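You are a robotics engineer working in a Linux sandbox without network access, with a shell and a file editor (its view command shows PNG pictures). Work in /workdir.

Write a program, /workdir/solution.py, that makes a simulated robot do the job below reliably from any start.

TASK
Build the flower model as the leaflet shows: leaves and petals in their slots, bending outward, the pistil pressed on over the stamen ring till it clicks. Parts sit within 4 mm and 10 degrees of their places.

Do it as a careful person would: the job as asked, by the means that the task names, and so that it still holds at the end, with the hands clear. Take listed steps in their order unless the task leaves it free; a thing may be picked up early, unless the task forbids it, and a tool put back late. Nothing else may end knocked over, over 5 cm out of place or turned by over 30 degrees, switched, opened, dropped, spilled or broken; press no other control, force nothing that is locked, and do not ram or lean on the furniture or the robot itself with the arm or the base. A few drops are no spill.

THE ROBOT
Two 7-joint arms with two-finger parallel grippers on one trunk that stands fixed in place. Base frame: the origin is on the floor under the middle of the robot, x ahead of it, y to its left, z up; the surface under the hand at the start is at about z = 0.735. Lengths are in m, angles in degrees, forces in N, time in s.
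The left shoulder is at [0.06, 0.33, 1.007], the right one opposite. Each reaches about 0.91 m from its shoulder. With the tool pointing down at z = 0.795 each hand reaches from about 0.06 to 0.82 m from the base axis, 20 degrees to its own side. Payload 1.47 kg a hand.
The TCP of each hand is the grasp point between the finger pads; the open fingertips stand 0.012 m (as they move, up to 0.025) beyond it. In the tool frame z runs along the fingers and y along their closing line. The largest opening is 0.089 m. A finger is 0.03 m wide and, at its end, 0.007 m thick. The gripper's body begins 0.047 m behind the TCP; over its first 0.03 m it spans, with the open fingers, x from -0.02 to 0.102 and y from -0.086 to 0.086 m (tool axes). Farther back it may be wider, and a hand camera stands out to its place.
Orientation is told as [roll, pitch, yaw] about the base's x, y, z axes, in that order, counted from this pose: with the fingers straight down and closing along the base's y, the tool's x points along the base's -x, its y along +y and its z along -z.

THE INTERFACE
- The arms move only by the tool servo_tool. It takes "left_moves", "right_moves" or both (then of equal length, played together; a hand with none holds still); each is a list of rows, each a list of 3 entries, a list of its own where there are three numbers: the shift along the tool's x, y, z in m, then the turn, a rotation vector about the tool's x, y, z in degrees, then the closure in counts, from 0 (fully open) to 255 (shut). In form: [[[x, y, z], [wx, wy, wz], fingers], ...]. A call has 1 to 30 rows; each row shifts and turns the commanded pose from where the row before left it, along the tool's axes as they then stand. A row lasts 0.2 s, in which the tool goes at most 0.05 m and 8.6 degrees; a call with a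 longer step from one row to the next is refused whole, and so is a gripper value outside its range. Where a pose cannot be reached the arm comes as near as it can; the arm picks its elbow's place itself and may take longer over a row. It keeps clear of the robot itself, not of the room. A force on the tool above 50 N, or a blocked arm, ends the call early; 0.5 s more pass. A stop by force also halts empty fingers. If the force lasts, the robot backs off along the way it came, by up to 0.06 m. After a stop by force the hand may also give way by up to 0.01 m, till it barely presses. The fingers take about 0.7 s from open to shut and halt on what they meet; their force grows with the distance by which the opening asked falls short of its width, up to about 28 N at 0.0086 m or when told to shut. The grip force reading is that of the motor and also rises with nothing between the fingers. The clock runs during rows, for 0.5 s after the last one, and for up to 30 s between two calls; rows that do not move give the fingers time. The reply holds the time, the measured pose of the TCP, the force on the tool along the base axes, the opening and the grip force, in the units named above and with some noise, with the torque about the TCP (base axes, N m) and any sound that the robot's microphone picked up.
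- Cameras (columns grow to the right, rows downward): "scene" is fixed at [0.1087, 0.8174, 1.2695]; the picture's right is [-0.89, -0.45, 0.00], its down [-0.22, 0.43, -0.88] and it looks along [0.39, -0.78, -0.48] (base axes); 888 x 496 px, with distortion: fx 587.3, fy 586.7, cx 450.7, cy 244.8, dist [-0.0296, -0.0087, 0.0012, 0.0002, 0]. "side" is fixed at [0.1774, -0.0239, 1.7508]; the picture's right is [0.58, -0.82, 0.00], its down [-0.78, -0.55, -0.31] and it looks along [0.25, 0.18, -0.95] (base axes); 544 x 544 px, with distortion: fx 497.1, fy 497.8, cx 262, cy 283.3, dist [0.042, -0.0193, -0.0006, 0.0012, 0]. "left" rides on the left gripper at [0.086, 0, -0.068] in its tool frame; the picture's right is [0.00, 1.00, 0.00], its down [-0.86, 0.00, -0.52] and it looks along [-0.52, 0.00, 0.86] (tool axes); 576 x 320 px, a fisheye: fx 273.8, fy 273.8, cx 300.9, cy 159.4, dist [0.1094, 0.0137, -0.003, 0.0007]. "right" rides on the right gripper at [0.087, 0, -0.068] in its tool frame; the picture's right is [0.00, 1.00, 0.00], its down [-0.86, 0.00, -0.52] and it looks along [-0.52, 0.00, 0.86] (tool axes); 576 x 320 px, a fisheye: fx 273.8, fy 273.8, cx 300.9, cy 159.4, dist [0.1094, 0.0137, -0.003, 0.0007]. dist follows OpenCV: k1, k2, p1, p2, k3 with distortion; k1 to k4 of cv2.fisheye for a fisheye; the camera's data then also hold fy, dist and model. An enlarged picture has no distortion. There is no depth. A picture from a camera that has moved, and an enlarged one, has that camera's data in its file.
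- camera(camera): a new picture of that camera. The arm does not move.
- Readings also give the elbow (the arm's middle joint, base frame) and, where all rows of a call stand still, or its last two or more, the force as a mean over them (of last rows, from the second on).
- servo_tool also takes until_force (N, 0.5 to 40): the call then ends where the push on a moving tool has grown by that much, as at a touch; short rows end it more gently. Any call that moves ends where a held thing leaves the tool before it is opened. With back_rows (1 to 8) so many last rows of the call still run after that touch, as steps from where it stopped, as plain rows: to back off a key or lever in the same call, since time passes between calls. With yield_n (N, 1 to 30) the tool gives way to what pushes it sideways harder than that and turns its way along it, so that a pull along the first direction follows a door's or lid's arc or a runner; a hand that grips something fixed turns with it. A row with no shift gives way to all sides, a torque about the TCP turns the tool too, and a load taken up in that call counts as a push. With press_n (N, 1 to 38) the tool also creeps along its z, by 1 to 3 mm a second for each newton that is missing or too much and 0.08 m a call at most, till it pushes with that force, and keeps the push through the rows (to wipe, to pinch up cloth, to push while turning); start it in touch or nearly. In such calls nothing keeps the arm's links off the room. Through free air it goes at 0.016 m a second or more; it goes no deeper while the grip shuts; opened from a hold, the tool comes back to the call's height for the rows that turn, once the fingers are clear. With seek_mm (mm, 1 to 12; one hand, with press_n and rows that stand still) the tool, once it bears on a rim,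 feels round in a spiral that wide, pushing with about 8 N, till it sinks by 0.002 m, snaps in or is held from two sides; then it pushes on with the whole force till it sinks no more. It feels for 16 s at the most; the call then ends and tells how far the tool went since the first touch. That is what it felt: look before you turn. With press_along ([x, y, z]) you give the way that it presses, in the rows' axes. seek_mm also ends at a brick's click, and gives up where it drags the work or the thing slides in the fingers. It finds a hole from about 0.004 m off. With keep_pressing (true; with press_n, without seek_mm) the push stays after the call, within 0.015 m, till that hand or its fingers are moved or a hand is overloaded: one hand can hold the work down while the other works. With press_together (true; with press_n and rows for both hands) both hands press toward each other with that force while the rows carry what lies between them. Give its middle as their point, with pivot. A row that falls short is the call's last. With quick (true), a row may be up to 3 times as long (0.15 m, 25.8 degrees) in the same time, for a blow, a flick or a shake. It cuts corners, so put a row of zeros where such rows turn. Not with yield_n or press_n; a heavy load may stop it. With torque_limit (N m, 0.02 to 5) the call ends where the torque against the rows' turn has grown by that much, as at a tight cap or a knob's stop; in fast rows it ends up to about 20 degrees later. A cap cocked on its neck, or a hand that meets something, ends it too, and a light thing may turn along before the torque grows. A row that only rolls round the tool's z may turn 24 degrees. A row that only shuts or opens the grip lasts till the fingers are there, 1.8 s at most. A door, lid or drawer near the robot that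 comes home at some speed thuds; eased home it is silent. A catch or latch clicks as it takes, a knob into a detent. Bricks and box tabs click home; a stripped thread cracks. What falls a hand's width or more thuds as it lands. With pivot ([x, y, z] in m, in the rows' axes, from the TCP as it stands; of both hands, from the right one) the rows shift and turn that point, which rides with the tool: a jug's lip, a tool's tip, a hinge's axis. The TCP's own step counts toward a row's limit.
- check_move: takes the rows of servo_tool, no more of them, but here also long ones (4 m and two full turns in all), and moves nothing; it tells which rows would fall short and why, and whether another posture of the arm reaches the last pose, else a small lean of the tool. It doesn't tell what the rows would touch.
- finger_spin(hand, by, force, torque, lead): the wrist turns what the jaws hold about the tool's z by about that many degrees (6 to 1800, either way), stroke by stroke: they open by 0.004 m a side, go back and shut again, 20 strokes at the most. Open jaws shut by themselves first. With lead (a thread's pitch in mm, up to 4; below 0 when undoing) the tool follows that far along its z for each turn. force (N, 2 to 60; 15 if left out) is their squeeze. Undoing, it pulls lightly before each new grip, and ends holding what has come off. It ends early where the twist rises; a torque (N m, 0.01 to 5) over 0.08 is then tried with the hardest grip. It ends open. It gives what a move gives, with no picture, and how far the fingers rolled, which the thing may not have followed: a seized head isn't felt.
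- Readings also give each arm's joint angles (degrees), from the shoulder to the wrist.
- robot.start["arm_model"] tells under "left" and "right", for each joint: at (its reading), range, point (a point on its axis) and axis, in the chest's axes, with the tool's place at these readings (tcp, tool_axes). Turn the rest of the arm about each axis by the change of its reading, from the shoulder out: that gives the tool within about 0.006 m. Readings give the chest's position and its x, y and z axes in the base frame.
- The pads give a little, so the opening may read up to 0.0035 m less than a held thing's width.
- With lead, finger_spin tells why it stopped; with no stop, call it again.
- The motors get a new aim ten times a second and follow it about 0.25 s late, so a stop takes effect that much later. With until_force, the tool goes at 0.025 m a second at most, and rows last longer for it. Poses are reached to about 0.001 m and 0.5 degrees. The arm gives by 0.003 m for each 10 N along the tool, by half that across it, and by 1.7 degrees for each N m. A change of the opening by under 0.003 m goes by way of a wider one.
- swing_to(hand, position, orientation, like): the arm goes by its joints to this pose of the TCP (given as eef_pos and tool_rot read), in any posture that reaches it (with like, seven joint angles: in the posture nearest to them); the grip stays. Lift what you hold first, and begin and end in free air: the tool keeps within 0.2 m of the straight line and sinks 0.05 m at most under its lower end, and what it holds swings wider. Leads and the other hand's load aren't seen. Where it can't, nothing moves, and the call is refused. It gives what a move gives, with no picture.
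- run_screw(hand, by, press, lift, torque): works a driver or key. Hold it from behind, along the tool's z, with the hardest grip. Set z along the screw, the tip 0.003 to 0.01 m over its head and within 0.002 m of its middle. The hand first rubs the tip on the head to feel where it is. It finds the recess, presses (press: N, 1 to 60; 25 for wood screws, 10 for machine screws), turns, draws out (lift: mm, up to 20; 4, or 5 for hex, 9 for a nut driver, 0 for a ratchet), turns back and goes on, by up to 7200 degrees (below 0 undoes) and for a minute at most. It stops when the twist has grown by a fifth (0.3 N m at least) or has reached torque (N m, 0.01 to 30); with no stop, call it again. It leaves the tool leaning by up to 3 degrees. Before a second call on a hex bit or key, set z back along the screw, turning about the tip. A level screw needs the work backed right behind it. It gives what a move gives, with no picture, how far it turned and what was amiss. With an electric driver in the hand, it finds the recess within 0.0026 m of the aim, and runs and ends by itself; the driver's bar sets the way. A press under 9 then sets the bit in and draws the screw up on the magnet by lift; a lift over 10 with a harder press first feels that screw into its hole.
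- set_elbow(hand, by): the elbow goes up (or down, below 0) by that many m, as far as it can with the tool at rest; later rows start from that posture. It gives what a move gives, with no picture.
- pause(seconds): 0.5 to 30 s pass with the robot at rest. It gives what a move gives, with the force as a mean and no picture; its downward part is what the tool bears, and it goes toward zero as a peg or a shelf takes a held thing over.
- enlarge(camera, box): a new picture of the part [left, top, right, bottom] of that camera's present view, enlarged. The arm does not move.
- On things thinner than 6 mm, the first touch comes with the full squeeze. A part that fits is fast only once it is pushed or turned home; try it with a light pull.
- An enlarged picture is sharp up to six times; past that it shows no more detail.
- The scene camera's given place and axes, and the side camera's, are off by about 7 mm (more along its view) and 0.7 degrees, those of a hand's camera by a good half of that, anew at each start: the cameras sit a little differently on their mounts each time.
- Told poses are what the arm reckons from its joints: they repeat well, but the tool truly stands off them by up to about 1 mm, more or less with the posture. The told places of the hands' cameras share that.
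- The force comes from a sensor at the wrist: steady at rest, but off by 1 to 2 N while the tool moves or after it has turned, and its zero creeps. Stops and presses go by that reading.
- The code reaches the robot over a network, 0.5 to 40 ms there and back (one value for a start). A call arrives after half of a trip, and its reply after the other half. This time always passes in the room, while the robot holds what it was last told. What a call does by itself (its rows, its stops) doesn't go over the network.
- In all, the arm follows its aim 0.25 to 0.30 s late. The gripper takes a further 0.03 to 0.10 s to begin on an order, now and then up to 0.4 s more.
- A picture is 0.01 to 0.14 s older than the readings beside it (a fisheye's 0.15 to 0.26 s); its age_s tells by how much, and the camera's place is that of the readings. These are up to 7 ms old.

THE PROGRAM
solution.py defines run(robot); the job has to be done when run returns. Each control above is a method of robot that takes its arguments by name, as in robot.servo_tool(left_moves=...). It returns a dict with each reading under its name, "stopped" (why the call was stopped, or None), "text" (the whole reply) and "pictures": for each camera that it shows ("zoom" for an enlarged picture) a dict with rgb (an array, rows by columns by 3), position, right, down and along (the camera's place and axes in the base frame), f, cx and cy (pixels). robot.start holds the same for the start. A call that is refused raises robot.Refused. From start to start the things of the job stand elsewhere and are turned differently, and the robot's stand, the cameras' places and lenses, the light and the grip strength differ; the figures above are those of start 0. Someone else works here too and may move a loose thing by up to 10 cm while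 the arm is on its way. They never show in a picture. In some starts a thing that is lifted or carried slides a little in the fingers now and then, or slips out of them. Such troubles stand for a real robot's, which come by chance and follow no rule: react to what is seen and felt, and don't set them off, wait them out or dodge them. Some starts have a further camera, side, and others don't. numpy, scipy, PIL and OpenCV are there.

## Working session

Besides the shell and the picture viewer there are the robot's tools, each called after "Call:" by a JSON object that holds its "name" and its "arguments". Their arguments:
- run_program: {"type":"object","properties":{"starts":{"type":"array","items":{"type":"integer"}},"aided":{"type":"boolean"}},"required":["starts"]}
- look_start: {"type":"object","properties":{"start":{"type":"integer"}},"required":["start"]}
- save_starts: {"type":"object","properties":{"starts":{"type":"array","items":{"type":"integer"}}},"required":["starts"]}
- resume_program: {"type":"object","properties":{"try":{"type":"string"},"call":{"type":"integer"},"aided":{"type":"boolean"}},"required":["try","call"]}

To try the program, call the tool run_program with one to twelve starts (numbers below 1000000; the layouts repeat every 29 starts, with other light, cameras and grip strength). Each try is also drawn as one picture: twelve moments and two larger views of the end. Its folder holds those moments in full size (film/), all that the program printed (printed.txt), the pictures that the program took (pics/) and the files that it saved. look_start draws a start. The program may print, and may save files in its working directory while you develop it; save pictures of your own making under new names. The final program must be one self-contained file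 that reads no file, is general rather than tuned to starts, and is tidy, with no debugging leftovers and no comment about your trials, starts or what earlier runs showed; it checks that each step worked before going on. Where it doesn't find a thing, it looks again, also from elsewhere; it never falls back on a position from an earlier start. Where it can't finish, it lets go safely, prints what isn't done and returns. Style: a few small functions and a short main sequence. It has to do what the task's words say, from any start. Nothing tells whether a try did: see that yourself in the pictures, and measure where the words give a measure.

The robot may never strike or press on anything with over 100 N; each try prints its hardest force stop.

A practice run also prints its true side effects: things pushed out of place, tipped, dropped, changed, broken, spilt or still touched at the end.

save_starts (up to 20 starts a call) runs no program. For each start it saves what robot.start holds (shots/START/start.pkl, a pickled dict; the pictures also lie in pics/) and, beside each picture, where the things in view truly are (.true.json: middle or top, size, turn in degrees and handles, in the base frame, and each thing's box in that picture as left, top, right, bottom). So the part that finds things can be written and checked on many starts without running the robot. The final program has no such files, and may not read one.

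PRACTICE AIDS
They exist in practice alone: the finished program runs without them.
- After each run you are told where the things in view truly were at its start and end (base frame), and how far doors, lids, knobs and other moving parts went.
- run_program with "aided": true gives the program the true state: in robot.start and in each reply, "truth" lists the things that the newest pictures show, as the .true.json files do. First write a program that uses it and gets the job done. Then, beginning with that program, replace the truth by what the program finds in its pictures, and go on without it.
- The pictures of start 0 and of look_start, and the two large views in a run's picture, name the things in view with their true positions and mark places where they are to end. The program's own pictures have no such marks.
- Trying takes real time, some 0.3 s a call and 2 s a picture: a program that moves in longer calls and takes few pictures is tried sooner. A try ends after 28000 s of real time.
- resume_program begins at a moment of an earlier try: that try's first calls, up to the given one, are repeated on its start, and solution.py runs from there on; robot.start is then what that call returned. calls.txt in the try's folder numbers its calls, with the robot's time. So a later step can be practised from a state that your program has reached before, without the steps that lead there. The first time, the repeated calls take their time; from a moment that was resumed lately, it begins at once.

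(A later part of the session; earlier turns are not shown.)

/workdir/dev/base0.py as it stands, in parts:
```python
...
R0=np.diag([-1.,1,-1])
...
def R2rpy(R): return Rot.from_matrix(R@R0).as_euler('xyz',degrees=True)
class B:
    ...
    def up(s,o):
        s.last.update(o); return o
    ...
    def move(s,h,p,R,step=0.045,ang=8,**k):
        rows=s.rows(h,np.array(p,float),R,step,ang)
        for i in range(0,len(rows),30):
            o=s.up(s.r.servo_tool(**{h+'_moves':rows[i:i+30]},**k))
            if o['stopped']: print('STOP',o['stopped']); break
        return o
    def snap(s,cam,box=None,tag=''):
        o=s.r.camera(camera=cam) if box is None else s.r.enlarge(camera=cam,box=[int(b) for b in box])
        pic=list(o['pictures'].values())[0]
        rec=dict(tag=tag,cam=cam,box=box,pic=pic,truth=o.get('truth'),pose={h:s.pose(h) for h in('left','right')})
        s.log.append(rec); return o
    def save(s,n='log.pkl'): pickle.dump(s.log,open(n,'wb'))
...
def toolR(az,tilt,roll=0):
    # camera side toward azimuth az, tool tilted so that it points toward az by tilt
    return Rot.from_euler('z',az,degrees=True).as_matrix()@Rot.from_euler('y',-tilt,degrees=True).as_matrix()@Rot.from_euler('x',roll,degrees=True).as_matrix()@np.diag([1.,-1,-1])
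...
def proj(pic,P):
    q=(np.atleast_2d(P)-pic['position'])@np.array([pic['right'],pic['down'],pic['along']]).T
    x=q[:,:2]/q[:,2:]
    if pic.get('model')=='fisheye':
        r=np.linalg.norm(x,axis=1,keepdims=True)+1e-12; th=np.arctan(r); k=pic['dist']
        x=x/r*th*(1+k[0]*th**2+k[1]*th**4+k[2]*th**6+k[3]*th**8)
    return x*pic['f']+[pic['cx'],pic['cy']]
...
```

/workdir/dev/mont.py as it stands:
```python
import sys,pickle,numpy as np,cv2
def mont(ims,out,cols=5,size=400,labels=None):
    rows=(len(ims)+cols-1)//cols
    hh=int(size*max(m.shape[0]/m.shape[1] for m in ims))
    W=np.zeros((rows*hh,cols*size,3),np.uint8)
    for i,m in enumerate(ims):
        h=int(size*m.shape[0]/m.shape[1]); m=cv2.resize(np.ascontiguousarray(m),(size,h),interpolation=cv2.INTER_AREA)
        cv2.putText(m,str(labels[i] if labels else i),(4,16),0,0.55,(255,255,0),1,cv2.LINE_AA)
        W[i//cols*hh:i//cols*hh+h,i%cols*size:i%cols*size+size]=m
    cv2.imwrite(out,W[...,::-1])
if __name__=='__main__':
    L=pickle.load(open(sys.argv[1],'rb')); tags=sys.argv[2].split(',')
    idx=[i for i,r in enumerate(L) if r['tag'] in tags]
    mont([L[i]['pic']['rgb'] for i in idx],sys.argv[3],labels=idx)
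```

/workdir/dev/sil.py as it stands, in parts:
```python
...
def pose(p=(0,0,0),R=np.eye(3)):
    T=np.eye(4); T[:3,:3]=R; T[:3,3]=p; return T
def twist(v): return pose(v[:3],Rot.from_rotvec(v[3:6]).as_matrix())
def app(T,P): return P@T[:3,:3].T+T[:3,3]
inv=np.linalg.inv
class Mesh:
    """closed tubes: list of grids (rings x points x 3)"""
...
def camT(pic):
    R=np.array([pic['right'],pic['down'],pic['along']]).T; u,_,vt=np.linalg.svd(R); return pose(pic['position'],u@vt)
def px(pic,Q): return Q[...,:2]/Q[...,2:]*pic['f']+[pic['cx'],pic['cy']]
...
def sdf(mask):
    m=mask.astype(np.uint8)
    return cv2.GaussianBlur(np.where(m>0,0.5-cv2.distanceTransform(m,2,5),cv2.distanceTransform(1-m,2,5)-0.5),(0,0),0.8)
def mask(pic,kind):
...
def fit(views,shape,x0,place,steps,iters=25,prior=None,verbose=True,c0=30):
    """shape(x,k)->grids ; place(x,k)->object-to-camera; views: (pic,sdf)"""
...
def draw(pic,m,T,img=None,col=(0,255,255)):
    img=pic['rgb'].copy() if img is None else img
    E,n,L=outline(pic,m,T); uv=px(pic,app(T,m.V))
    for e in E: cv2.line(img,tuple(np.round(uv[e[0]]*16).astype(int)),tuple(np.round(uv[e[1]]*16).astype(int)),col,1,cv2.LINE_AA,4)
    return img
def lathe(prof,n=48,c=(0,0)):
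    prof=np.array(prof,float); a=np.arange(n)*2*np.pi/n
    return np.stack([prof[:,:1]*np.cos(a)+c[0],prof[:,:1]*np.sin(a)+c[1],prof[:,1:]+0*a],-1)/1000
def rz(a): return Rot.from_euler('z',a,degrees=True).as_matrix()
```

View /tmp/a.png

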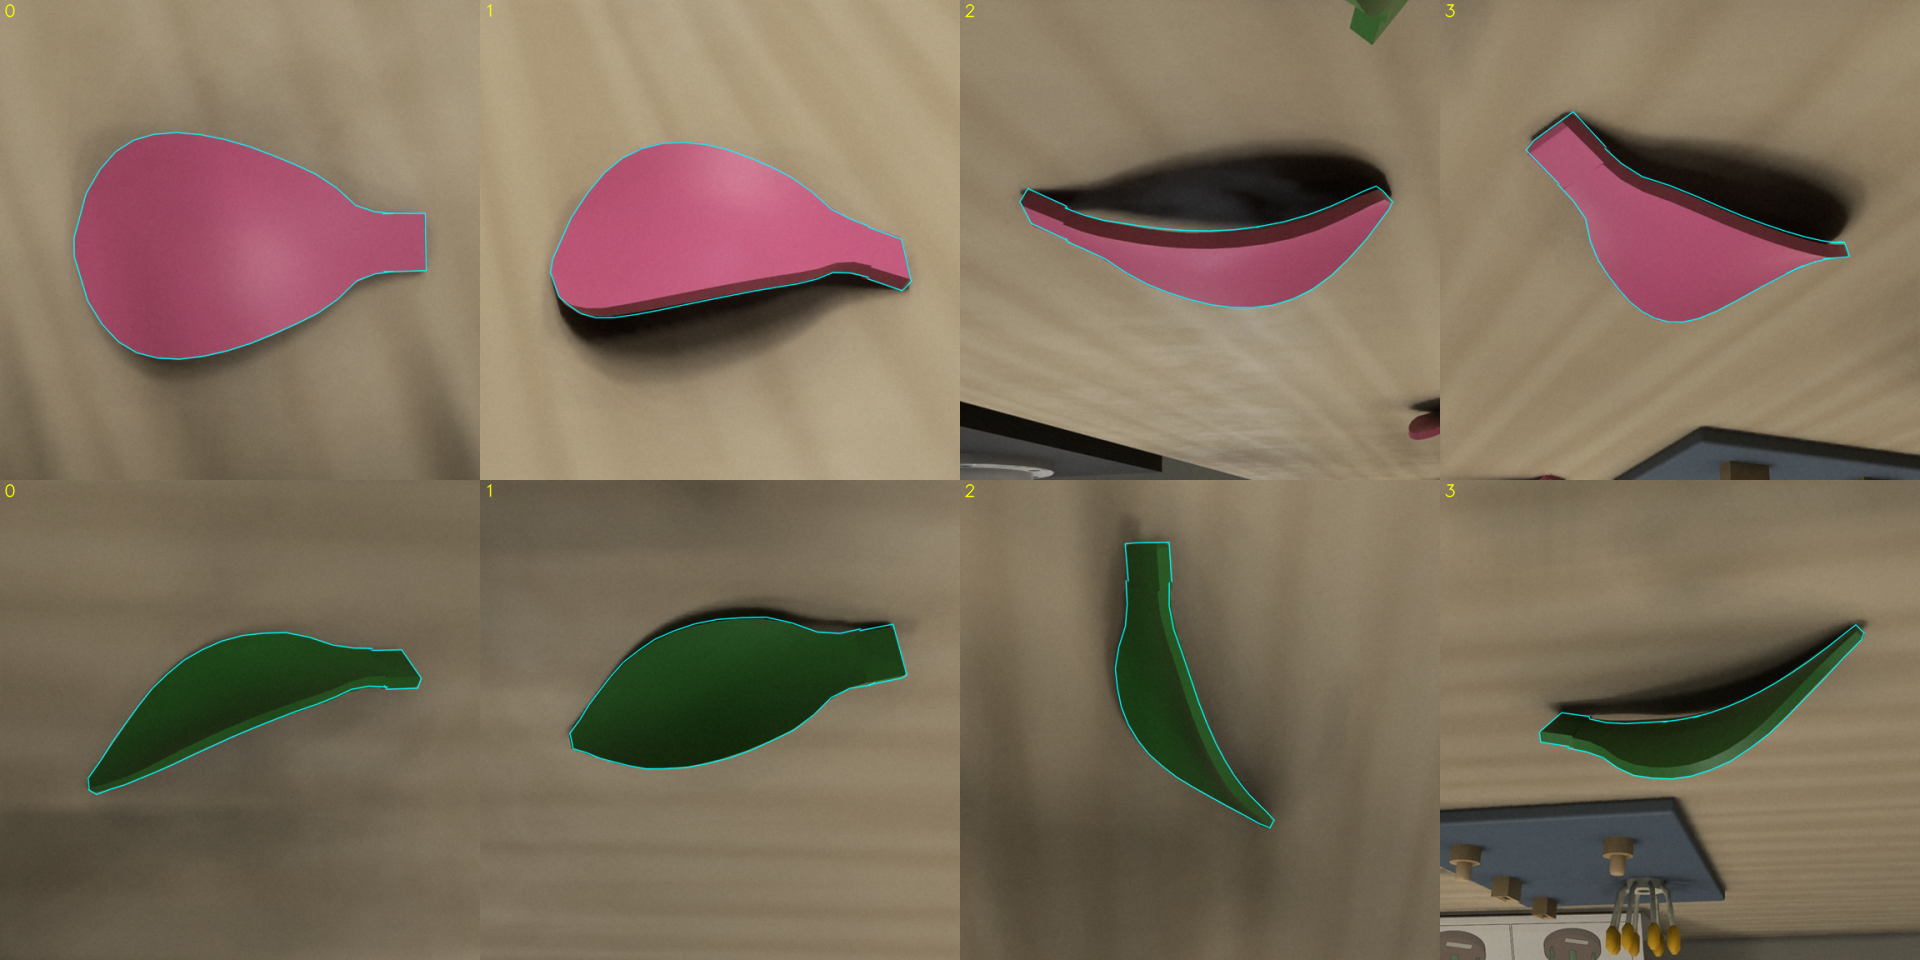

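```bash
cd /workdir; cat > dev/fit_rp.py <<'E'
import sys; sys.path.insert(0,'dev')
from sil import *; from mont import mont
np.set_printoptions(precision=4,suppress=True,linewidth=200)
L=pickle.load(open('runs/004_start0/log.pkl','rb')); cal=np.load('dev/cal0.npy')
pics=[r['pic'] for r in L if r['tag']=='pistil']+[L[6]['pic'],L[5]['pic']]
views=[(p,sdf(mask(p,'lime'))) for p in pics]
Z=np.array([0,3,6,9,12,15,18,22,26,32,40,48,53,56,58.5,61,63,65,66]); r0=np.interp(Z,[0,4,10,18,26,53,57,62,65,66],[7,9.5,11,9,5.5,5.2,8.5,8.5,5,1])
N=len(Z)
x0=np.r_[.662,.198,.735,r0,np.zeros(10)]; st=np.r_[.002,.002,.0001,[1.5]*N,[.0004]*10]
shape=lambda x,k:[lathe(np.c_[x[3:3+N],Z],32)]
place=lambda x,k: pose([*x[3+N+2*k:5+N+2*k],0])@inv(camT(pics[k])@twist(cal))@pose(x[:3])
x,sd=fit(views,shape,x0,place,st,iters=16,c0=15); print(x[:3],list(zip(np.round(x[3:3+N],2).tolist(),Z.tolist())),x[3+N:])
ims=[draw(pics[k],Mesh(shape(x,k)),place(x,k)) for k in (1,2)]
pics=[r['pic'] for r in L if r['tag']=='ring']
def wh(p):
    r,g,b=cv2.GaussianBlur(p['rgb'].astype(np.float32),(0,0),0.8).transpose(2,0,1); return r>b
views=[(p,sdf(mask(p,'orange'))) for p in pics]+[(p,sdf(wh(p))) for p in pics]
def shape(x,k):
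    R,r,z0,z1,z2,z3,rt,rb,Rh,zh,rf,Rk,zk=x[4:17]
    g=[lathe([(rb,z0),(r,z1),(r,z2),(rt,z3)],10,(R*np.cos(a),R*np.sin(a))) for a in np.arange(8)*np.pi/4]
    if k>=5:
        g.append(lathe([(Rh,0),(Rh,zh)],32))
        for a in np.arange(8)*np.pi/4:
            t=lathe([(rf,1),(rf,zk),(rf,(zk+z0)/2),(rf,z0)],8); t[...,:2]+=(np.array([Rh-2,Rk,(Rk+R)/2,R])[:,None]*[np.cos(a),np.sin(a)])[:,None]/1000; g.append(t)
    return g
place=lambda x,k: pose([*x[17+2*(k%5):19+2*(k%5)],0])@inv(camT(pics[k%5])@twist(cal))@pose(x[:3],rz(x[3]))
x0=np.r_[.698,.34,.743,150,20,3.5,30,33,40,43,1.5,1.5,12,4,1.5,15,6,np.zeros(10)]; st=np.r_[.002,.002,.0001,3,[1]*13,[.0004]*10]
x,sd=fit(views,shape,x0,place,st,iters=14,c0=15); print('R,r,z0,z1,z2,z3,rt,rb,Rh,zh,rf,Rk,zk',x)
ims+=[draw(pics[k%5],Mesh(shape(x,k)),place(x,k)) for k in (5,6)]
mont(ims,'/tmp/a.png',4,400)
E
python3 dev/fit_rp.py
cat dev/base0.py > solution.py; cat >> solution.py <<'E'
def run(robot):
    b=B(robot)
    sc=robot.start['pictures']['scene']
    b.move('right',[0.35,-0.4,1.1],R0)
    p=np.array([0.5,0.04,1.12])
    az=np.degrees(np.arctan2(*(sc['position']-p)[1::-1]))
    def grip(c):
        b.grip['left']=c; o=b.up(robot.servo_tool(left_moves=[[[0,0,0],[0,0,0],c]]*3)); print(c,o['left_gripper_width'],o['left_gripper_force'],o['clock'])
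    def shot(dz,r):
        u=proj(sc,b.pose('left')[0]+[0,0,dz])[0]; b.snap('scene',[u[0]-r,max(0,u[1]-r),u[0]+r,u[1]+r],'g')
    p=np.array([0.5,0.04,0.95]); d=sc['position']-p-[0,0,.05]; el=np.degrees(np.arctan2(d[2],np.hypot(*d[:2])))
    for R in (toolR(az+180,-el),toolR(az-90,0,el),toolR(az-90,0,-el)):
        print(R.T@d/np.linalg.norm(d))
        if abs(R[:,2]@d)>0.05: continue
        b.up(robot.swing_to(hand='left',position=p.tolist(),orientation=R2rpy(R).tolist()))
        grip(0); shot(0.1,110); shot(0.03,55); b.snap('left',[0,0,576,320],'own')
        grip(115); shot(0.03,55); b.snap('left',[0,0,576,320],'own')
        grip(255); shot(0.03,55); b.snap('left',[0,0,576,320],'own')
    for c in list(range(0,256,25))+[255]: grip(c)
    b.save()
E
```

```text
[(0.14, 1.0), (0.54, 0.77), (0.56, 0.67), (0.23, 1.0), (0.29, 1.0)]
[0.6618 0.1992 0.735 ] [(6.95, 0.0), (9.05, 3.0), (10.19, 6.0), (10.94, 9.0), (10.76, 12.0), (9.77, 15.0), (9.17, 18.0), (7.51, 22.0), (5.82, 26.0), (5.68, 32.0), (5.61, 40.0), (5.48, 48.0), (5.41, 53.0), (7.34, 56.0), (9.25, 58.5), (9.65, 61.0), (9.34, 63.0), (7.28, 65.0), (1.0, 66.0)] [-0.0001 -0.0001  0.0001 -0.0002  0.0002 -0.0001  0.      0.0002  0.0002 -0.0001]
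[(0.35, 0.99), (0.49, 0.86), (0.51, 0.78), (0.47, 0.97), (0.6, 0.88), (2.6, 0.32), (1.91, 0.44), (3.26, 0.29), (3.07, 0.3), (2.63, 0.33)]
R,r,z0,z1,z2,z3,rt,rb,Rh,zh,rf,Rk,zk [  0.6977   0.3404   0.743  149.9166  20.1037   3.5906  29.3621  33.2364  39.4747  42.9118   1.6967   2.7282  12.2907   6.2682   1.866   15.7613   6.7947   0.0001   0.0002  -0.0001  -0.      -0.
  -0.0002  -0.       0.0004  -0.       0.0003]
```

Call:
{"name": "run_program", "arguments": {"starts": [0]}}

```text
start 0: the program ran to its end; ended at 33 s after 35 calls; force stops 0; side effects: none; picture: runs/005_start0/film.png
truly, at the start (base frame, m): flower stand middle [0.572, 0.096, 0.802], turned -83.0 degrees; green leaf middle [0.456, 0.226, 0.74], turned 153.0 degrees; green leaf middle [0.445, 0.41, 0.74], turned 172.0 degrees; stamen ring middle [0.698, 0.34, 0.764], turned 150.0 degrees; pink petal middle [0.436, -0.225, 0.737], turned -120.0 degrees; pink petal middle [0.674, -0.015, 0.737], turned 87.0 degrees; pink petal middle [0.402, 0.097, 0.737], turned -19.0 degrees; pink petal middle [0.571, -0.24, 0.745], turned 163.0 degrees; pink petal middle [0.744, 0.022, 0.737], turned 136.0 degrees; pistil middle [0.662, 0.198, 0.768], turned 10.0 degrees; petal board middle [0.596, -0.161, 0.745], turned -90.0 degrees; leaf board middle [0.666, 0.308, 0.747], turned -91.0 degrees
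truly, at the end (base frame, m): flower stand middle [0.572, 0.096, 0.802], turned -83.0 degrees; green leaf middle [0.456, 0.226, 0.74], turned 153.0 degrees; green leaf middle [0.445, 0.41, 0.74], turned 172.0 degrees; stamen ring middle [0.698, 0.34, 0.764], turned 150.0 degrees; pink petal middle [0.436, -0.225, 0.737], turned -120.0 degrees; pink petal middle [0.674, -0.015, 0.737], turned 87.0 degrees; pink petal middle [0.402, 0.097, 0.737], turned -19.0 degrees; pink petal middle [0.571, -0.24, 0.745], turned 163.0 degrees; pink petal middle [0.744, 0.022, 0.737], turned 136.0 degrees; pistil middle [0.662, 0.198, 0.768], turned 10.0 degrees; petal board middle [0.596, -0.161, 0.745], turned -90.0 degrees; leaf board middle [0.666, 0.308, 0.747], turned -91.0 degrees; folded blue t-shirt middle [0.576, -0.467, 0.766], turned -89.0 degrees; folded green t-shirt middle [0.578, -0.463, 0.745], turned -91.0 degrees; flower leaflet middle [0.914, 0.09, 0.868], turned -94.0 degrees
[-1.00000000e+00 -8.69856263e-16  1.12387777e-17]
0 0.0888 0.2 6.6
115 0.0487 0.1 8.2
255 0.0 20.0 9.7
[ 1.79616776e-16 -1.00000000e+00  4.40788917e-17]
0 0.0888 0.0 13.9
115 0.0487 0.0 15.4
255 0.0 20.7 17.0
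[ 1.79616776e-16 -8.25007737e-01 -5.65121433e-01]
0 0.0888 0.0 18.7
25 0.0799 0.0 20.1
50 0.072 0.0 21.4
75 0.0629 0.0 22.7
100 0.054 0.1 24.0
125 0.0449 0.0 25.3
150 0.0367 0.1 26.6
175 0.0281 0.2 27.9
200 0.0187 0.3 29.2
225 0.0101 0.0 30.6
250 0.0019 0.0 31.9
255 0.0 22.4 33.0
```

View /tmp/a.png

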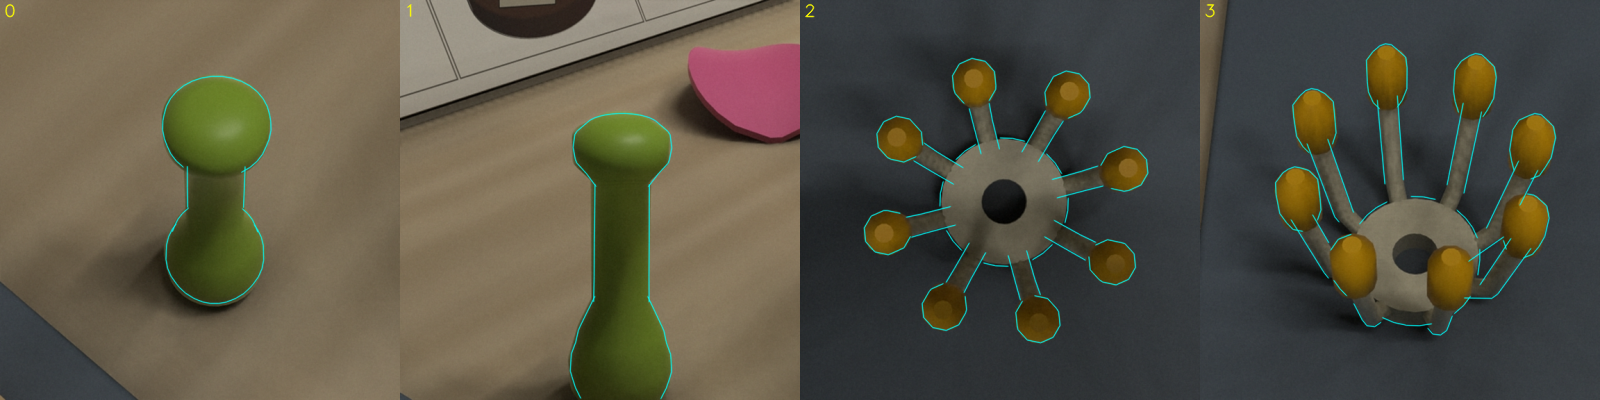

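```bash
cd /workdir; cat > dev/grip_view.py <<'E'
import sys; sys.path.insert(0,'dev')
from sil import *; from mont import mont
L=pickle.load(open('runs/005_start0/log.pkl','rb'))
G=[r for r in L if r['tag']=='g']; ims=[]
for i,r in enumerate(G):
    if i in(5,7): continue
    p=r['pic']; T=inv(camT(p))@pose(*r['pose']['left'])
    half,cz,stp=(140,-100,20) if i%4==0 else (75,-35,10)
    g=(np.arange(600)-299.5)/600*2*half; X,Z=np.meshgrid(g,g+cz)
    P=np.stack([X*0-15,X,Z],-1) if i<4 else np.stack([X,X*0,Z],-1)
    u=px(p,app(T,P/1000)).astype(np.float32); im=cv2.remap(p['rgb'],u[...,0],u[...,1],cv2.INTER_CUBIC)
    im=(255*(im/255.)**0.5).astype(np.uint8)
    for v in range(-300,300,stp):
        a=int((v/half+1)*300); b=int(((v-cz)/half+1)*300)
        for w in range(-300,300,stp): cv2.circle(im,(a,int(((w-cz)/half+1)*300)),1,(255,0,0),-1)
        if v%(2*stp)==0: cv2.putText(im,str(v),(a-10,595),0,.4,(0,0,255)); cv2.putText(im,str(v),(2,b+4),0,.4,(0,0,255))
    ims.append(im)
O=[r for r in L if r['tag']=='own']
ims+=[(255*(r['pic']['rgb']/255.)**0.6).astype(np.uint8) for r in O[3:5]]
mont(ims,'/tmp/a.png',4,500)
E
python3 dev/grip_view.py
```

```text
(no output)
```

View /tmp/a.png

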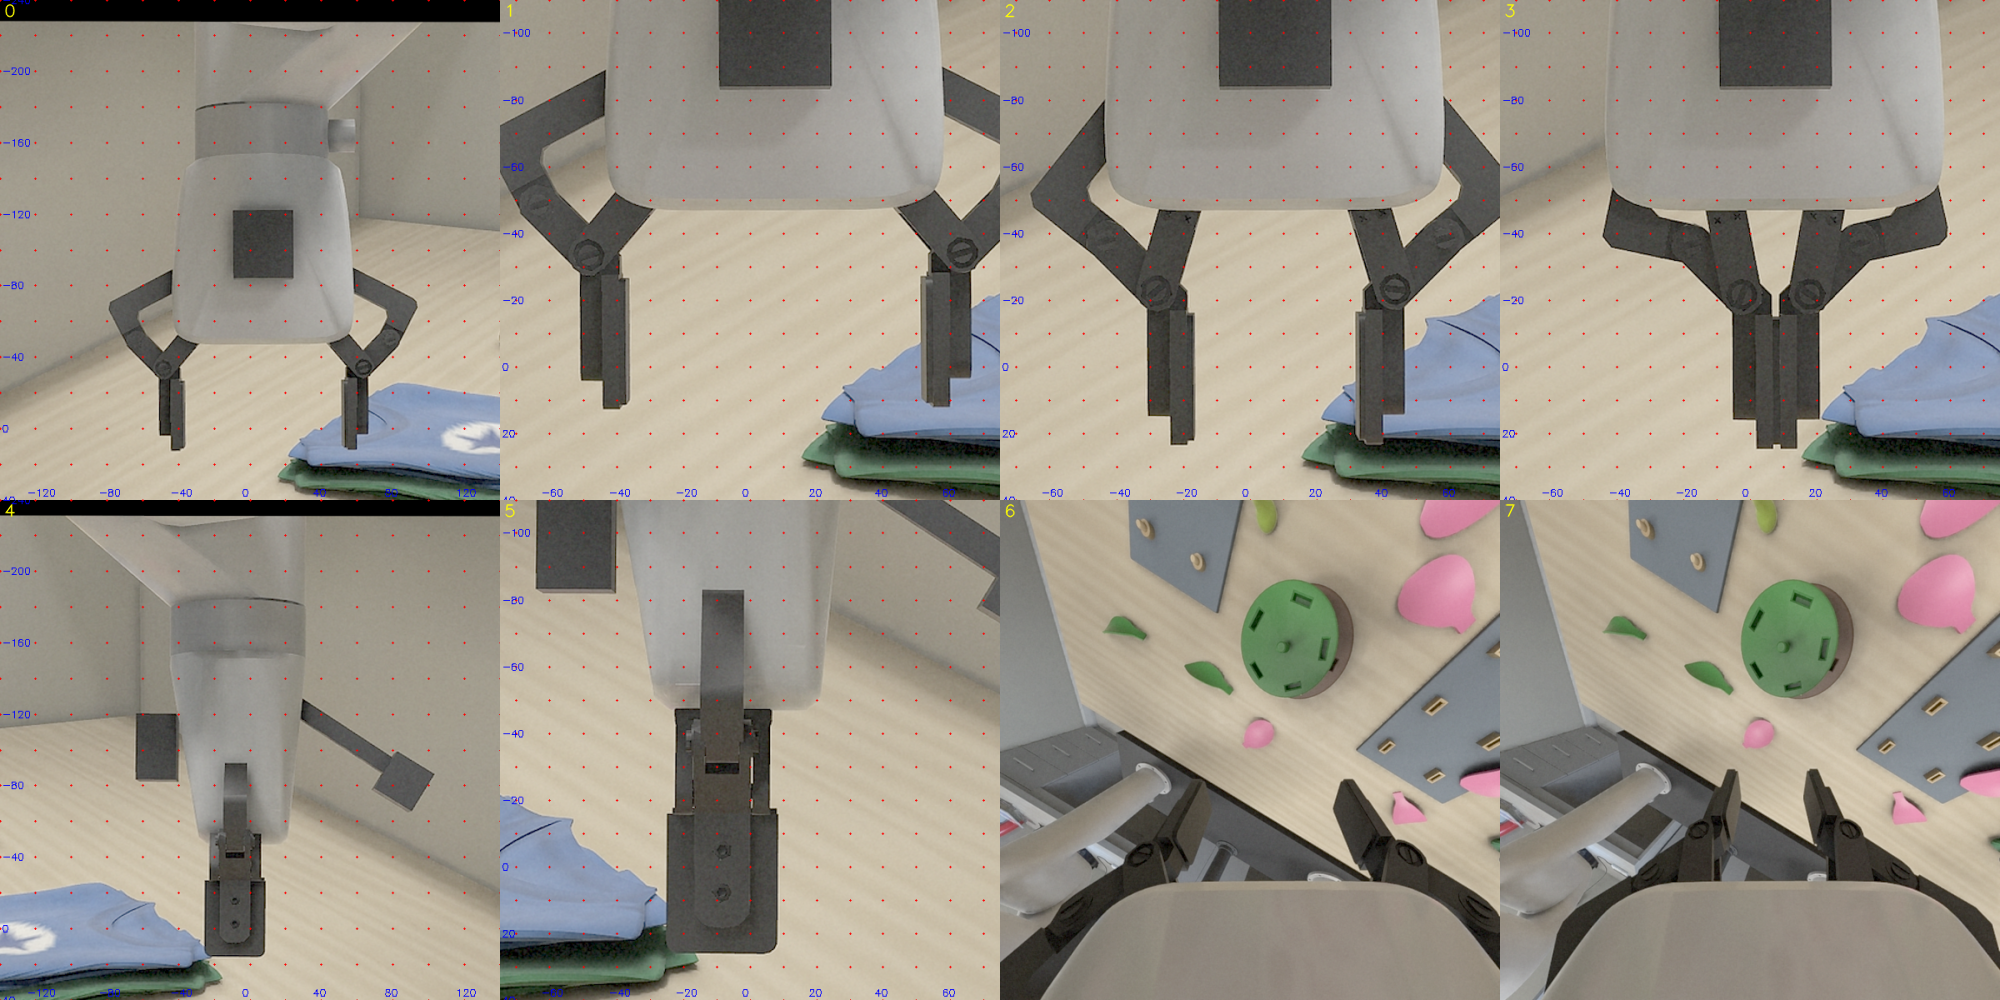

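```bash
cd /workdir; cat > dev/col.py <<'E'
import sys; sys.path.insert(0,'dev')
from sil import *; from mont import mont
ims=[];H=np.zeros((2,400,400))
for s in range(29):
    d=pickle.load(open(f'shots/{s}/start.pkl','rb')); out=[]
    for c in('left','right'):
        im=d['pictures'][c]['rgb']; f=cv2.GaussianBlur(im.astype(np.float32),(0,0),.7)
        t=np.median(f[:120,150:430].reshape(-1,3),0); out.append((t.astype(int).tolist(),np.round(t/t[1],2)[::2].astype(float).round(2).tolist()))
        for k,g in enumerate((f,f/t*[150,130,105])):
            l=np.log(g[:230]+6); a=(l[...,0]-l[...,1]).ravel(); b=(l[...,2]-l[...,1]).ravel()
            H[k]+=np.histogram2d(-b,a,400,[[-.8,2.2],[-1.5,1.5]])[0]
    if s%2==0: print(s,out)
    ims.append(d['pictures']['right']['rgb'])
I=[cv2.resize(cv2.applyColorMap((np.log1p(h)/np.log1p(h.max())*400).clip(0,255).astype(np.uint8),cv2.COLORMAP_JET),(600,600)) for h in H]
for im in I:
    for v in np.arange(-1.5,2.2,.5):
        cv2.line(im,(int((v+1.5)*200),0),(int((v+1.5)*200),600),(255,255,255)); cv2.line(im,(0,int((v+.8)*200)),(600,int((v+.8)*200)),(255,255,255))
cv2.imwrite('/tmp/a.png',np.hstack(I))
E
python3 dev/col.py
```

```text
0 [([151, 136, 109], [1.11, 0.8]), ([145, 119, 93], [1.21, 0.78])]
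2 [([104, 98, 83], [1.06, 0.85]), ([191, 169, 130], [1.13, 0.77])]
4 [([164, 147, 117], [1.12, 0.8]), ([208, 185, 150], [1.13, 0.81])]
6 [([203, 173, 136], [1.17, 0.79]), ([200, 183, 147], [1.09, 0.8])]
8 [([146, 136, 109], [1.08, 0.8]), ([138, 126, 99], [1.1, 0.79])]
10 [([151, 136, 110], [1.11, 0.81]), ([150, 135, 109], [1.11, 0.81])]
12 [([157, 133, 106], [1.18, 0.8]), ([113, 104, 86], [1.09, 0.83])]
14 [([216, 190, 153], [1.14, 0.81]), ([156, 131, 102], [1.19, 0.78])]
16 [([178, 156, 130], [1.14, 0.83]), ([160, 141, 116], [1.13, 0.82])]
18 [([110, 103, 84], [1.07, 0.82]), ([160, 142, 115], [1.13, 0.81])]
20 [([139, 119, 92], [1.17, 0.78]), ([153, 134, 106], [1.14, 0.79])]
22 [([145, 132, 113], [1.1, 0.86]), ([160, 155, 136], [1.03, 0.88])]
24 [([170, 143, 110], [1.19, 0.77]), ([169, 146, 113], [1.16, 0.78])]
26 [([194, 175, 147], [1.11, 0.84]), ([189, 163, 131], [1.16, 0.8])]
28 [([179, 152, 118], [1.17, 0.78]), ([192, 164, 133], [1.17, 0.81])]
```

View /tmp/a.png

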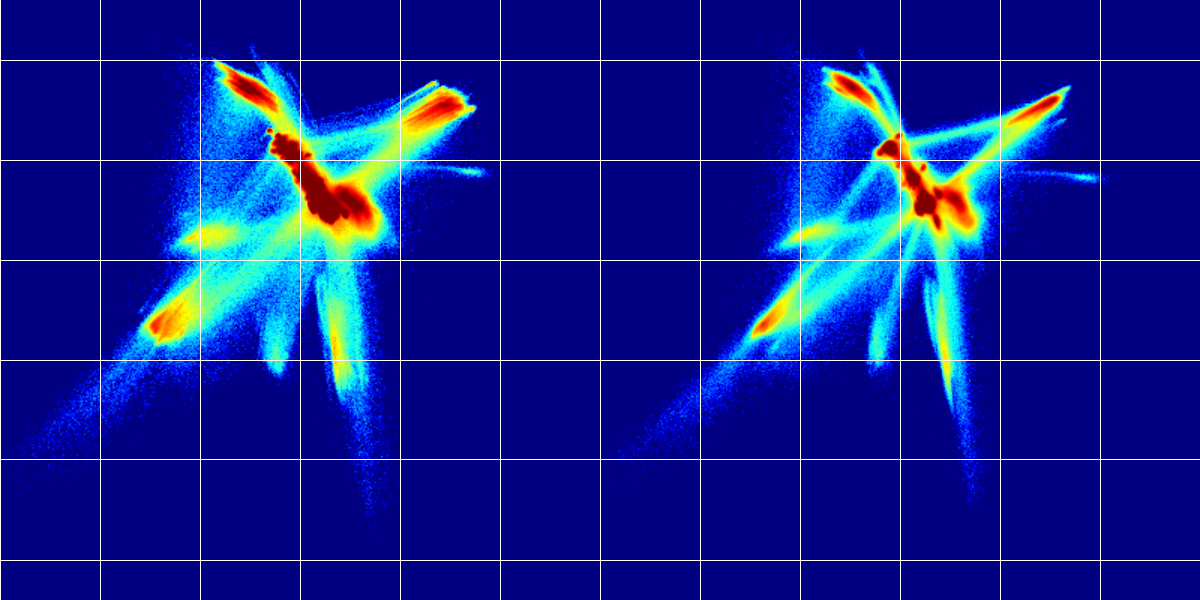

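```bash
cd /workdir; cat dev/base0.py > solution.py; cat >> solution.py <<'E'
def pose(p=(0,0,0),R=np.eye(3)):
    T=np.eye(4); T[:3,:3]=R; T[:3,3]=p; return T
def rot(ax,a): return pose(R=Rot.from_euler(ax,a,degrees=True).as_matrix())
def tip(w): return .012-.042+np.sqrt(.055**2-(w/2-.009)**2)
def G(point,frame,ang,flip,w,xc,depth):
    # frame: y closing, z toward the hand at ang=0
    return pose(point)@frame@rot('y',ang)@rot('x',180)@rot('z',flip)@pose([-xc,0,depth-tip(w)])
def run(robot):
    b=B(robot); sc=robot.start['pictures']['scene']
    def go(h,T,step=.03,**k):
        o=b.move(h,T[:3,3],T[:3,:3],step,**k); return o
    def rep(h,tag):
        o=b.up(robot.servo_tool(**{h+'_moves':[[[0,0,0],[0,0,0],b.grip[h]]]*2}))
        print(tag,o[h+'_eef_pos'],o[h+'_contact_force'],o[h+'_gripper_width'],o[h+'_gripper_force'],o[h+'_joint angles'])
    def extra(o):
        for l in o['text'].split('\n'):
            if not l.startswith(('left_','right_','clock','chest','left joints','right joints')): print('   >>',l)
    def sw(h,T):
        b.up(robot.swing_to(hand=h,position=T[:3,3].tolist(),orientation=R2rpy(T[:3,:3]).tolist(),like=[20,10,0,100,0,50,0]))
    def grip(h,w):
        b.grip[h]=int(np.clip(255*(1-w/.0888),0,255)); extra(b.up(robot.servo_tool(**{h+'_moves':[[[0,0,0],[0,0,0],b.grip[h]]]})))
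    def shot(h,P,r=60):
        u=proj(sc,P)[0]; b.snap('scene',[u[0]-r,max(0,u[1]-r*.56),u[0]+r,u[1]+r*.56],'s'); o=b.snap(h,[141,0,461,320],'h')
    def up(T,d): return pose([0,0,d])@T
    def hi(T): return up(T,1.03-T[2,3])
    def pick(h,T,w):
        grip(h,w); sw(h,hi(T)); go(h,up(T,.03)); rep(h,'pre'); extra(go(h,T,.004,until_force=6)); rep(h,'at'); grip(h,0); rep(h,'gripped'); shot(h,T[:3,3]-[0,0,.015]); extra(go(h,up(T,.03),.005)); shot(h,T[:3,3]+[0,0,.015]); extra(go(h,hi(T)))
    def put(h,T,depth,P,f=4):
        sw(h,hi(T)); go(h,up(T,depth+.004)); rep(h,'hover'); shot(h,P); extra(go(h,up(T,-.002),.001,until_force=f)); rep(h,'in'); print('  rest',b.pose(h)[0]-T[:3,3]); shot(h,P)
    def leave(h,T,w,P):
        grip(h,w); go(h,T@pose([0,0,-.04]),.008); shot(h,P); go(h,hi(T@pose([0,0,-.04])))
    go('right',pose([0.35,-0.4,1.1],R0))
    S=pose([.5718,.0965,.735])@rot('z',-83.2)
    h='left'
    # ring
    g=G([0,0,.036],rot('z',22.5-180),0,0,.044,0,.012); T=pose([.6977,.3404,.743])@rot('z',150)
    pick(h,T@g,.065); Tt=S@pose([0,0,.119])@rot('z',150+83.2-20); put(h,Tt@g,.015,Tt[:3,3]+[0,0,.02]); leave(h,Tt@g,.06,Tt[:3,3]+[0,0,.02])
    # pistil
    g=G([0,0,.0605],np.eye(4),0,0,.019,0,.012); T=pose([.6618,.1987,.735])
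    pick(h,T@g,.045); Tt=S@pose([0,0,.124])@rot('z',83.2-20); put(h,Tt@g,.010,Tt[:3,3]+[0,0,.03])
    for f in (5,5,5,5):
        extra(go(h,up(pose(*b.pose(h)),-.006),.0005,until_force=f)); rep(h,'press')
    shot(h,Tt[:3,3]+[0,0,.03]); leave(h,Tt@g,.04,Tt[:3,3]+[0,0,.03])
    # leaf
    L=np.array([[-0.763,-0.645,-0.053,0.462],[0.118,-0.219,0.969,0.363],[-0.636,0.732,0.243,0.742],[0,0,0,1]]); L[:3,:3]=Rot.from_matrix(L[:3,:3]).as_matrix()
    M=pose([.0095,0,.063])@rot('y',31); E=M@pose([-.003,-.0185,0]); Lv=L@E@rot('z',-30)@np.linalg.inv(E)
    if Lv[2,1]<L[2,1]: Lv=L@E@rot('z',30)@np.linalg.inv(E)
    g=G(M[:3,3],rot('y',31)@rot('z',90),45,0,.006,0,.012); print(Lv,Lv@g)
    pick(h,Lv@g,.045); Tt=S@rot('z',180)@pose([.05,0,.015]); print(Tt@g); put(h,Tt@g,.010,Tt[:3,3]+[0,0,.03]); leave(h,Tt@g,.025,Tt[:3,3]+[0,0,.03])
    # petal
    P=pose([.362,.112,.737])@rot('z',-19.3)@rot('y',65)
    g=G([.0115,0,.0615],np.eye(4),-65,0,.051,0,.014); pick(h,P@g,.07)
    P2=pose([.56,.42,.7375])@rot('z',180+30)@rot('y',65)
    sw(h,hi(P2@g)); go(h,up(P2@g,.02)); go(h,P2@g,.003,until_force=4); leave(h,P2@g,.07,P2[:3,3])
    g=G([.0115,0,.0615],np.eye(4),-12,180,.051,-.004,.011); pick(h,P2@g,.07)
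    Tt=S@rot('z',90)@pose([.033,0,.109]); put(h,Tt@g,.010,Tt[:3,3]+[0,0,.04]); leave(h,Tt@g,.058,Tt[:3,3]+[0,0,.04])
    b.save()
E
```

```text
(no output)
```

Call:
{"name": "run_program", "arguments": {"starts": [0], "aided": true}}

```text
start 0: the program ran to its end; ended at 163 s after 145 calls; force stops 0; side effects: none; picture: runs/006_start0/film.png
truly, at the start (base frame, m): flower stand middle [0.572, 0.096, 0.802], turned -83.0 degrees; green leaf middle [0.456, 0.226, 0.74], turned 153.0 degrees; green leaf middle [0.445, 0.41, 0.74], turned 172.0 degrees; stamen ring middle [0.698, 0.34, 0.764], turned 150.0 degrees; pink petal middle [0.436, -0.225, 0.737], turned -120.0 degrees; pink petal middle [0.674, -0.015, 0.737], turned 87.0 degrees; pink petal middle [0.402, 0.097, 0.737], turned -19.0 degrees; pink petal middle [0.571, -0.24, 0.745], turned 163.0 degrees; pink petal middle [0.744, 0.022, 0.737], turned 136.0 degrees; pistil middle [0.662, 0.198, 0.768], turned 10.0 degrees; petal board middle [0.596, -0.161, 0.745], turned -90.0 degrees; leaf board middle [0.666, 0.308, 0.747], turned -91.0 degrees
truly, at the end (base frame, m): flower stand middle [0.571, 0.096, 0.802], turned -83.0 degrees; green leaf middle [0.456, 0.226, 0.74], turned 153.0 degrees; green leaf middle [0.452, 0.412, 0.74], turned 172.0 degrees; stamen ring middle [0.572, 0.095, 0.874], turned 131.0 degrees; pink petal middle [0.436, -0.225, 0.737], turned -120.0 degrees; pink petal middle [0.674, -0.015, 0.737], turned 87.0 degrees; pink petal middle [0.623, 0.102, 0.88], turned 7.0 degrees; pink petal middle [0.571, -0.24, 0.745], turned 163.0 degrees; pink petal middle [0.744, 0.022, 0.737], turned 136.0 degrees; pistil middle [0.571, 0.096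, 0.892], turned -10.0 degrees; leaf board middle [0.666, 0.308, 0.747], turned -91.0 degrees; flower leaflet middle [0.914, 0.09, 0.868], turned -94.0 degrees; petal board middle [0.596, -0.161, 0.745], turned -90.0 degrees; folded blue t-shirt middle [0.576, -0.467, 0.766], turned -89.0 degrees; folded green t-shirt middle [0.578, -0.463, 0.745], turned -91.0 degrees
.9331] [-1.9, -0.9, 0.4] 0.0185 28.1 [24.2, 19.5, 0.4, 97.3, -0.3, 63.3, 4.7]
[[-0.96694453 -0.24522268  0.06988647  0.46288043]
 [ 0.06975587  0.00922914  0.9975214   0.36568743]
 [-0.24525986  0.96942285  0.00818166  0.7588366 ]
 [ 0.          0.          0.          1.        ]] [[ 0.13639112 -0.86482742  0.48318836  0.45197447]
 [-0.6234847  -0.45396905 -0.63653667  0.43725999]
 [ 0.76984693 -0.2144426  -0.60112401  0.76463937]
 [ 0.          0.          0.          1.        ]]
pre [0.4514, 0.4371, 0.7952] [0.0, 0.0, 0.1] 0.0451 0.1 [58.2, -72.2, -108.8, 144.9, -36.1, 29.3, -90.9]
STOP stopped in row 3 (left hand): the force on the tool changed by as much as was asked; the commanded pose now lies on the row's line, as far along as the tool got
   >> stopped in row 3 (left hand): the force on the tool changed by as much as was asked; the commanded pose now lies on the row's line, as far along as the tool got
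at [0.4517, 0.4375, 0.7938] [-0.2, 0.1, 0.8] 0.0451 0.4 [58.4, -72.3, -109.1, 144.8, -36.1, 29.2, -90.9]
gripped [0.4518, 0.4379, 0.7936] [-0.1, 0.2, -0.1] 0.0 22.7 [58.4, -72.4, -109.0, 144.6, -36.1, 29.4, -91.0]
[[-0.65901147 -0.10149201  0.74525382  0.5553113 ]
 [-0.44534929  0.85113756 -0.2779008   0.15910294]
 [-0.60610881 -0.51503807 -0.60610881  0.82068046]
 [ 0.          0.          0.          1.        ]]
hover [0.5534, 0.159, 0.8347] [-0.2, -0.4, -0.4] 0.0 22.6 [122.1, -38.2, -109.2, 136.8, -151.9, 27.0, -20.7]
in [0.5565, 0.1595, 0.818] [0.0, 0.1, 0.1] 0.0 22.4 [124.7, -41.0, -112.2, 136.1, -153.4, 29.0, -21.6]
  rest [ 0.0011887   0.00039706 -0.00268046]
pre [0.418, 0.0931, 0.7906] [0.3, 0.5, 0.3] 0.0703 0.1 [34.3, 10.6, -0.7, 137.0, -0.1, 32.7, 14.4]
at [0.4193, 0.0919, 0.7608] [0.0, 0.0, 0.0] 0.0703 0.0 [33.9, 15.3, -0.4, 137.2, 0.4, 27.4, 13.9]
gripped [0.4194, 0.0921, 0.7609] [-0.1, -0.2, -0.1] 0.0511 28.0 [33.5, 15.4, -0.1, 137.0, 1.1, 27.7, 13.2]
pre [0.5017, 0.3876, 0.7933] [0.1, 0.2, -0.2] 0.0703 0.1 [-103.1, -63.8, 109.2, 160.4, -13.9, -42.4, 82.1]
at [0.5011, 0.3862, 0.7632] [0.0, -0.1, -0.2] 0.0703 0.1 [-105.9, -69.3, 115.7, 158.3, -9.1, -45.5, 84.7]
gripped [0.5013, 0.3864, 0.7631] [-0.1, 0.2, 0.2] 0.0511 28.2 [-106.0, -69.3, 115.7, 158.3, -9.1, -45.5, 84.7]
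hover [0.6102, 0.1009, 0.9302] [-0.1, -0.3, 0.0] 0.0511 28.1 [-32.1, 80.1, 104.9, 96.8, -90.1, 99.6, -108.4]
in [0.6101, 0.101, 0.9145] [-0.3, 0.3, 1.1] 0.0511 28.1 [-32.3, 80.7, 103.3, 97.4, -90.4, 98.4, -108.1]
  rest [ 3.65383466e-04 -2.34291595e-05 -1.38443537e-03]
```

```bash
cd /workdir; head -42 runs/006_start0/printed.txt | grep -v ^STOP | cut -c1-170; python3 - <<'E'
import sys; sys.path.insert(0,'dev')
from mont import *
L=pickle.load(open('runs/006_start0/log.pkl','rb'))
S=[r['pic']['rgb'][:,195:693] for r in L if r['tag']=='s']; H=[r['pic']['rgb'] for r in L if r['tag']=='h']
print(len(S)); k=[2,7,19,21,22,23]
mont([S[i] for i in k]+[H[i] for i in k],'/tmp/a.png',6,330,labels=k+k)
E
```

```text
pre [0.6988, 0.3412, 0.8206] [-0.1, 0.4, 0.3] 0.0648 0.0 [-1.7, 41.7, 0.9, 81.6, -0.9, 56.6, -8.2]
at [0.6974, 0.3408, 0.7897] [0.1, 0.1, 0.3] 0.0648 0.1 [-1.6, 44.0, 0.9, 83.1, -0.9, 52.9, -8.1]
gripped [0.6975, 0.3408, 0.7899] [0.3, 0.2, 0.2] 0.0439 27.9 [-1.6, 44.0, 0.9, 83.1, -0.9, 52.9, -8.1]
hover [0.5718, 0.0961, 0.9211] [0.3, 0.2, -0.1] 0.0439 27.9 [23.6, 19.8, 1.1, 98.9, -0.3, 61.1, -3.1]
in [0.5716, 0.0955, 0.8998] [-0.5, 0.4, 2.8] 0.0439 27.7 [23.6, 21.2, 1.1, 100.6, -0.3, 58.2, -2.5]
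  rest [-0.0002     -0.001      -0.00164156]
pre [0.6618, 0.1978, 0.8383] [0.0, 0.0, 0.0] 0.0449 0.1 [11.8, 35.4, 0.8, 89.2, -0.6, 55.0, 12.7]
at [0.6623, 0.1989, 0.8085] [0.0, 0.0, 0.3] 0.0449 0.1 [11.5, 38.2, 0.9, 89.7, -0.3, 52.1, 12.3]
gripped [0.6623, 0.1989, 0.8085] [0.0, 0.0, 0.0] 0.0185 27.4 [11.5, 38.2, 0.9, 89.7, -0.4, 52.1, 12.3]
hover [0.5722, 0.0966, 0.9461] [0.3, -0.2, 0.2] 0.0185 27.5 [24.3, 18.8, 0.3, 96.2, -0.3, 65.1, 4.6]
   >> stopped in row 10 (left hand): the force on the tool changed by as much as was asked; the commanded pose now lies on the row's line, as far along as the tool got
in [0.5725, 0.0962, 0.9406] [-0.5, 0.1, 0.0] 0.0185 27.9 [24.3, 19.1, 0.3, 96.7, -0.3, 64.3, 4.6]
  rest [ 0.0007     -0.0003      0.00810227]
press [0.5723, 0.096, 0.9344] [0.1, 0.1, -0.4] 0.0185 28.5 [24.3, 19.4, 0.3, 97.3, -0.4, 63.4, 4.7]
   >> heard: snap
   >> stopped in row 6 (left hand): the force on the tool changed by as much as was asked; the commanded pose now lies on the row's line, as far along as the tool got
press [0.5724, 0.0959, 0.9331] [-2.1, -1.2, 0.3] 0.0185 27.7 [24.3, 19.5, 0.4, 97.4, -0.3, 63.3, 4.7]
   >> stopped in row 9 (left hand): the force on the tool changed by as much as was asked; the commanded pose now lies on the row's line, as far along as the tool got
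press [0.5722, 0.0958, 0.933] [-1.3, -0.4, 0.1] 0.0185 27.5 [24.3, 19.4, 0.4, 97.6, -0.4, 63.1, 4.8]
   >> stopped in row 7 (left hand): the force on the tool changed by as much as was asked; the commanded pose now lies on the row's line, as far along as the tool got
press [0.5724, 0.0959, 0.9331] [-1.9, -0.9, 0.4] 0.0185 28.1 [24.2, 19.5, 0.4, 97.3, -0.3, 63.3, 4.7]
[[-0.96694453 -0.24522268  0.06988647  0.46288043]
 [ 0.06975587  0.00922914  0.9975214   0.36568743]
 [-0.24525986  0.96942285  0.00818166  0.7588366 ]
 [ 0.          0.          0.          1.        ]] [[ 0.13639112 -0.86482742  0.48318836  0.45197447]
 [-0.6234847  -0.45396905 -0.63653667  0.43725999]
 [ 0.76984693 -0.2144426  -0.60112401  0.76463937]
 [ 0.          0.          0.          1.        ]]
pre [0.4514, 0.4371, 0.7952] [0.0, 0.0, 0.1] 0.0451 0.1 [58.2, -72.2, -108.8, 144.9, -36.1, 29.3, -90.9]
   >> stopped in row 3 (left hand): the force on the tool changed by as much as was asked; the commanded pose now lies on the row's line, as far along as the tool got
at [0.4517, 0.4375, 0.7938] [-0.2, 0.1, 0.8] 0.0451 0.4 [58.4, -72.3, -109.1, 144.8, -36.1, 29.2, -90.9]
gripped [0.4518, 0.4379, 0.7936] [-0.1, 0.2, -0.1] 0.0 22.7 [58.4, -72.4, -109.0, 144.6, -36.1, 29.4, -91.0]
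[[-0.65901147 -0.10149201  0.74525382  0.5553113 ]
 [-0.44534929  0.85113756 -0.2779008   0.15910294]
 [-0.60610881 -0.51503807 -0.60610881  0.82068046]
 [ 0.          0.          0.          1.        ]]
hover [0.5534, 0.159, 0.8347] [-0.2, -0.4, -0.4] 0.0 22.6 [122.1, -38.2, -109.2, 136.8, -151.9, 27.0, -20.7]
24
```

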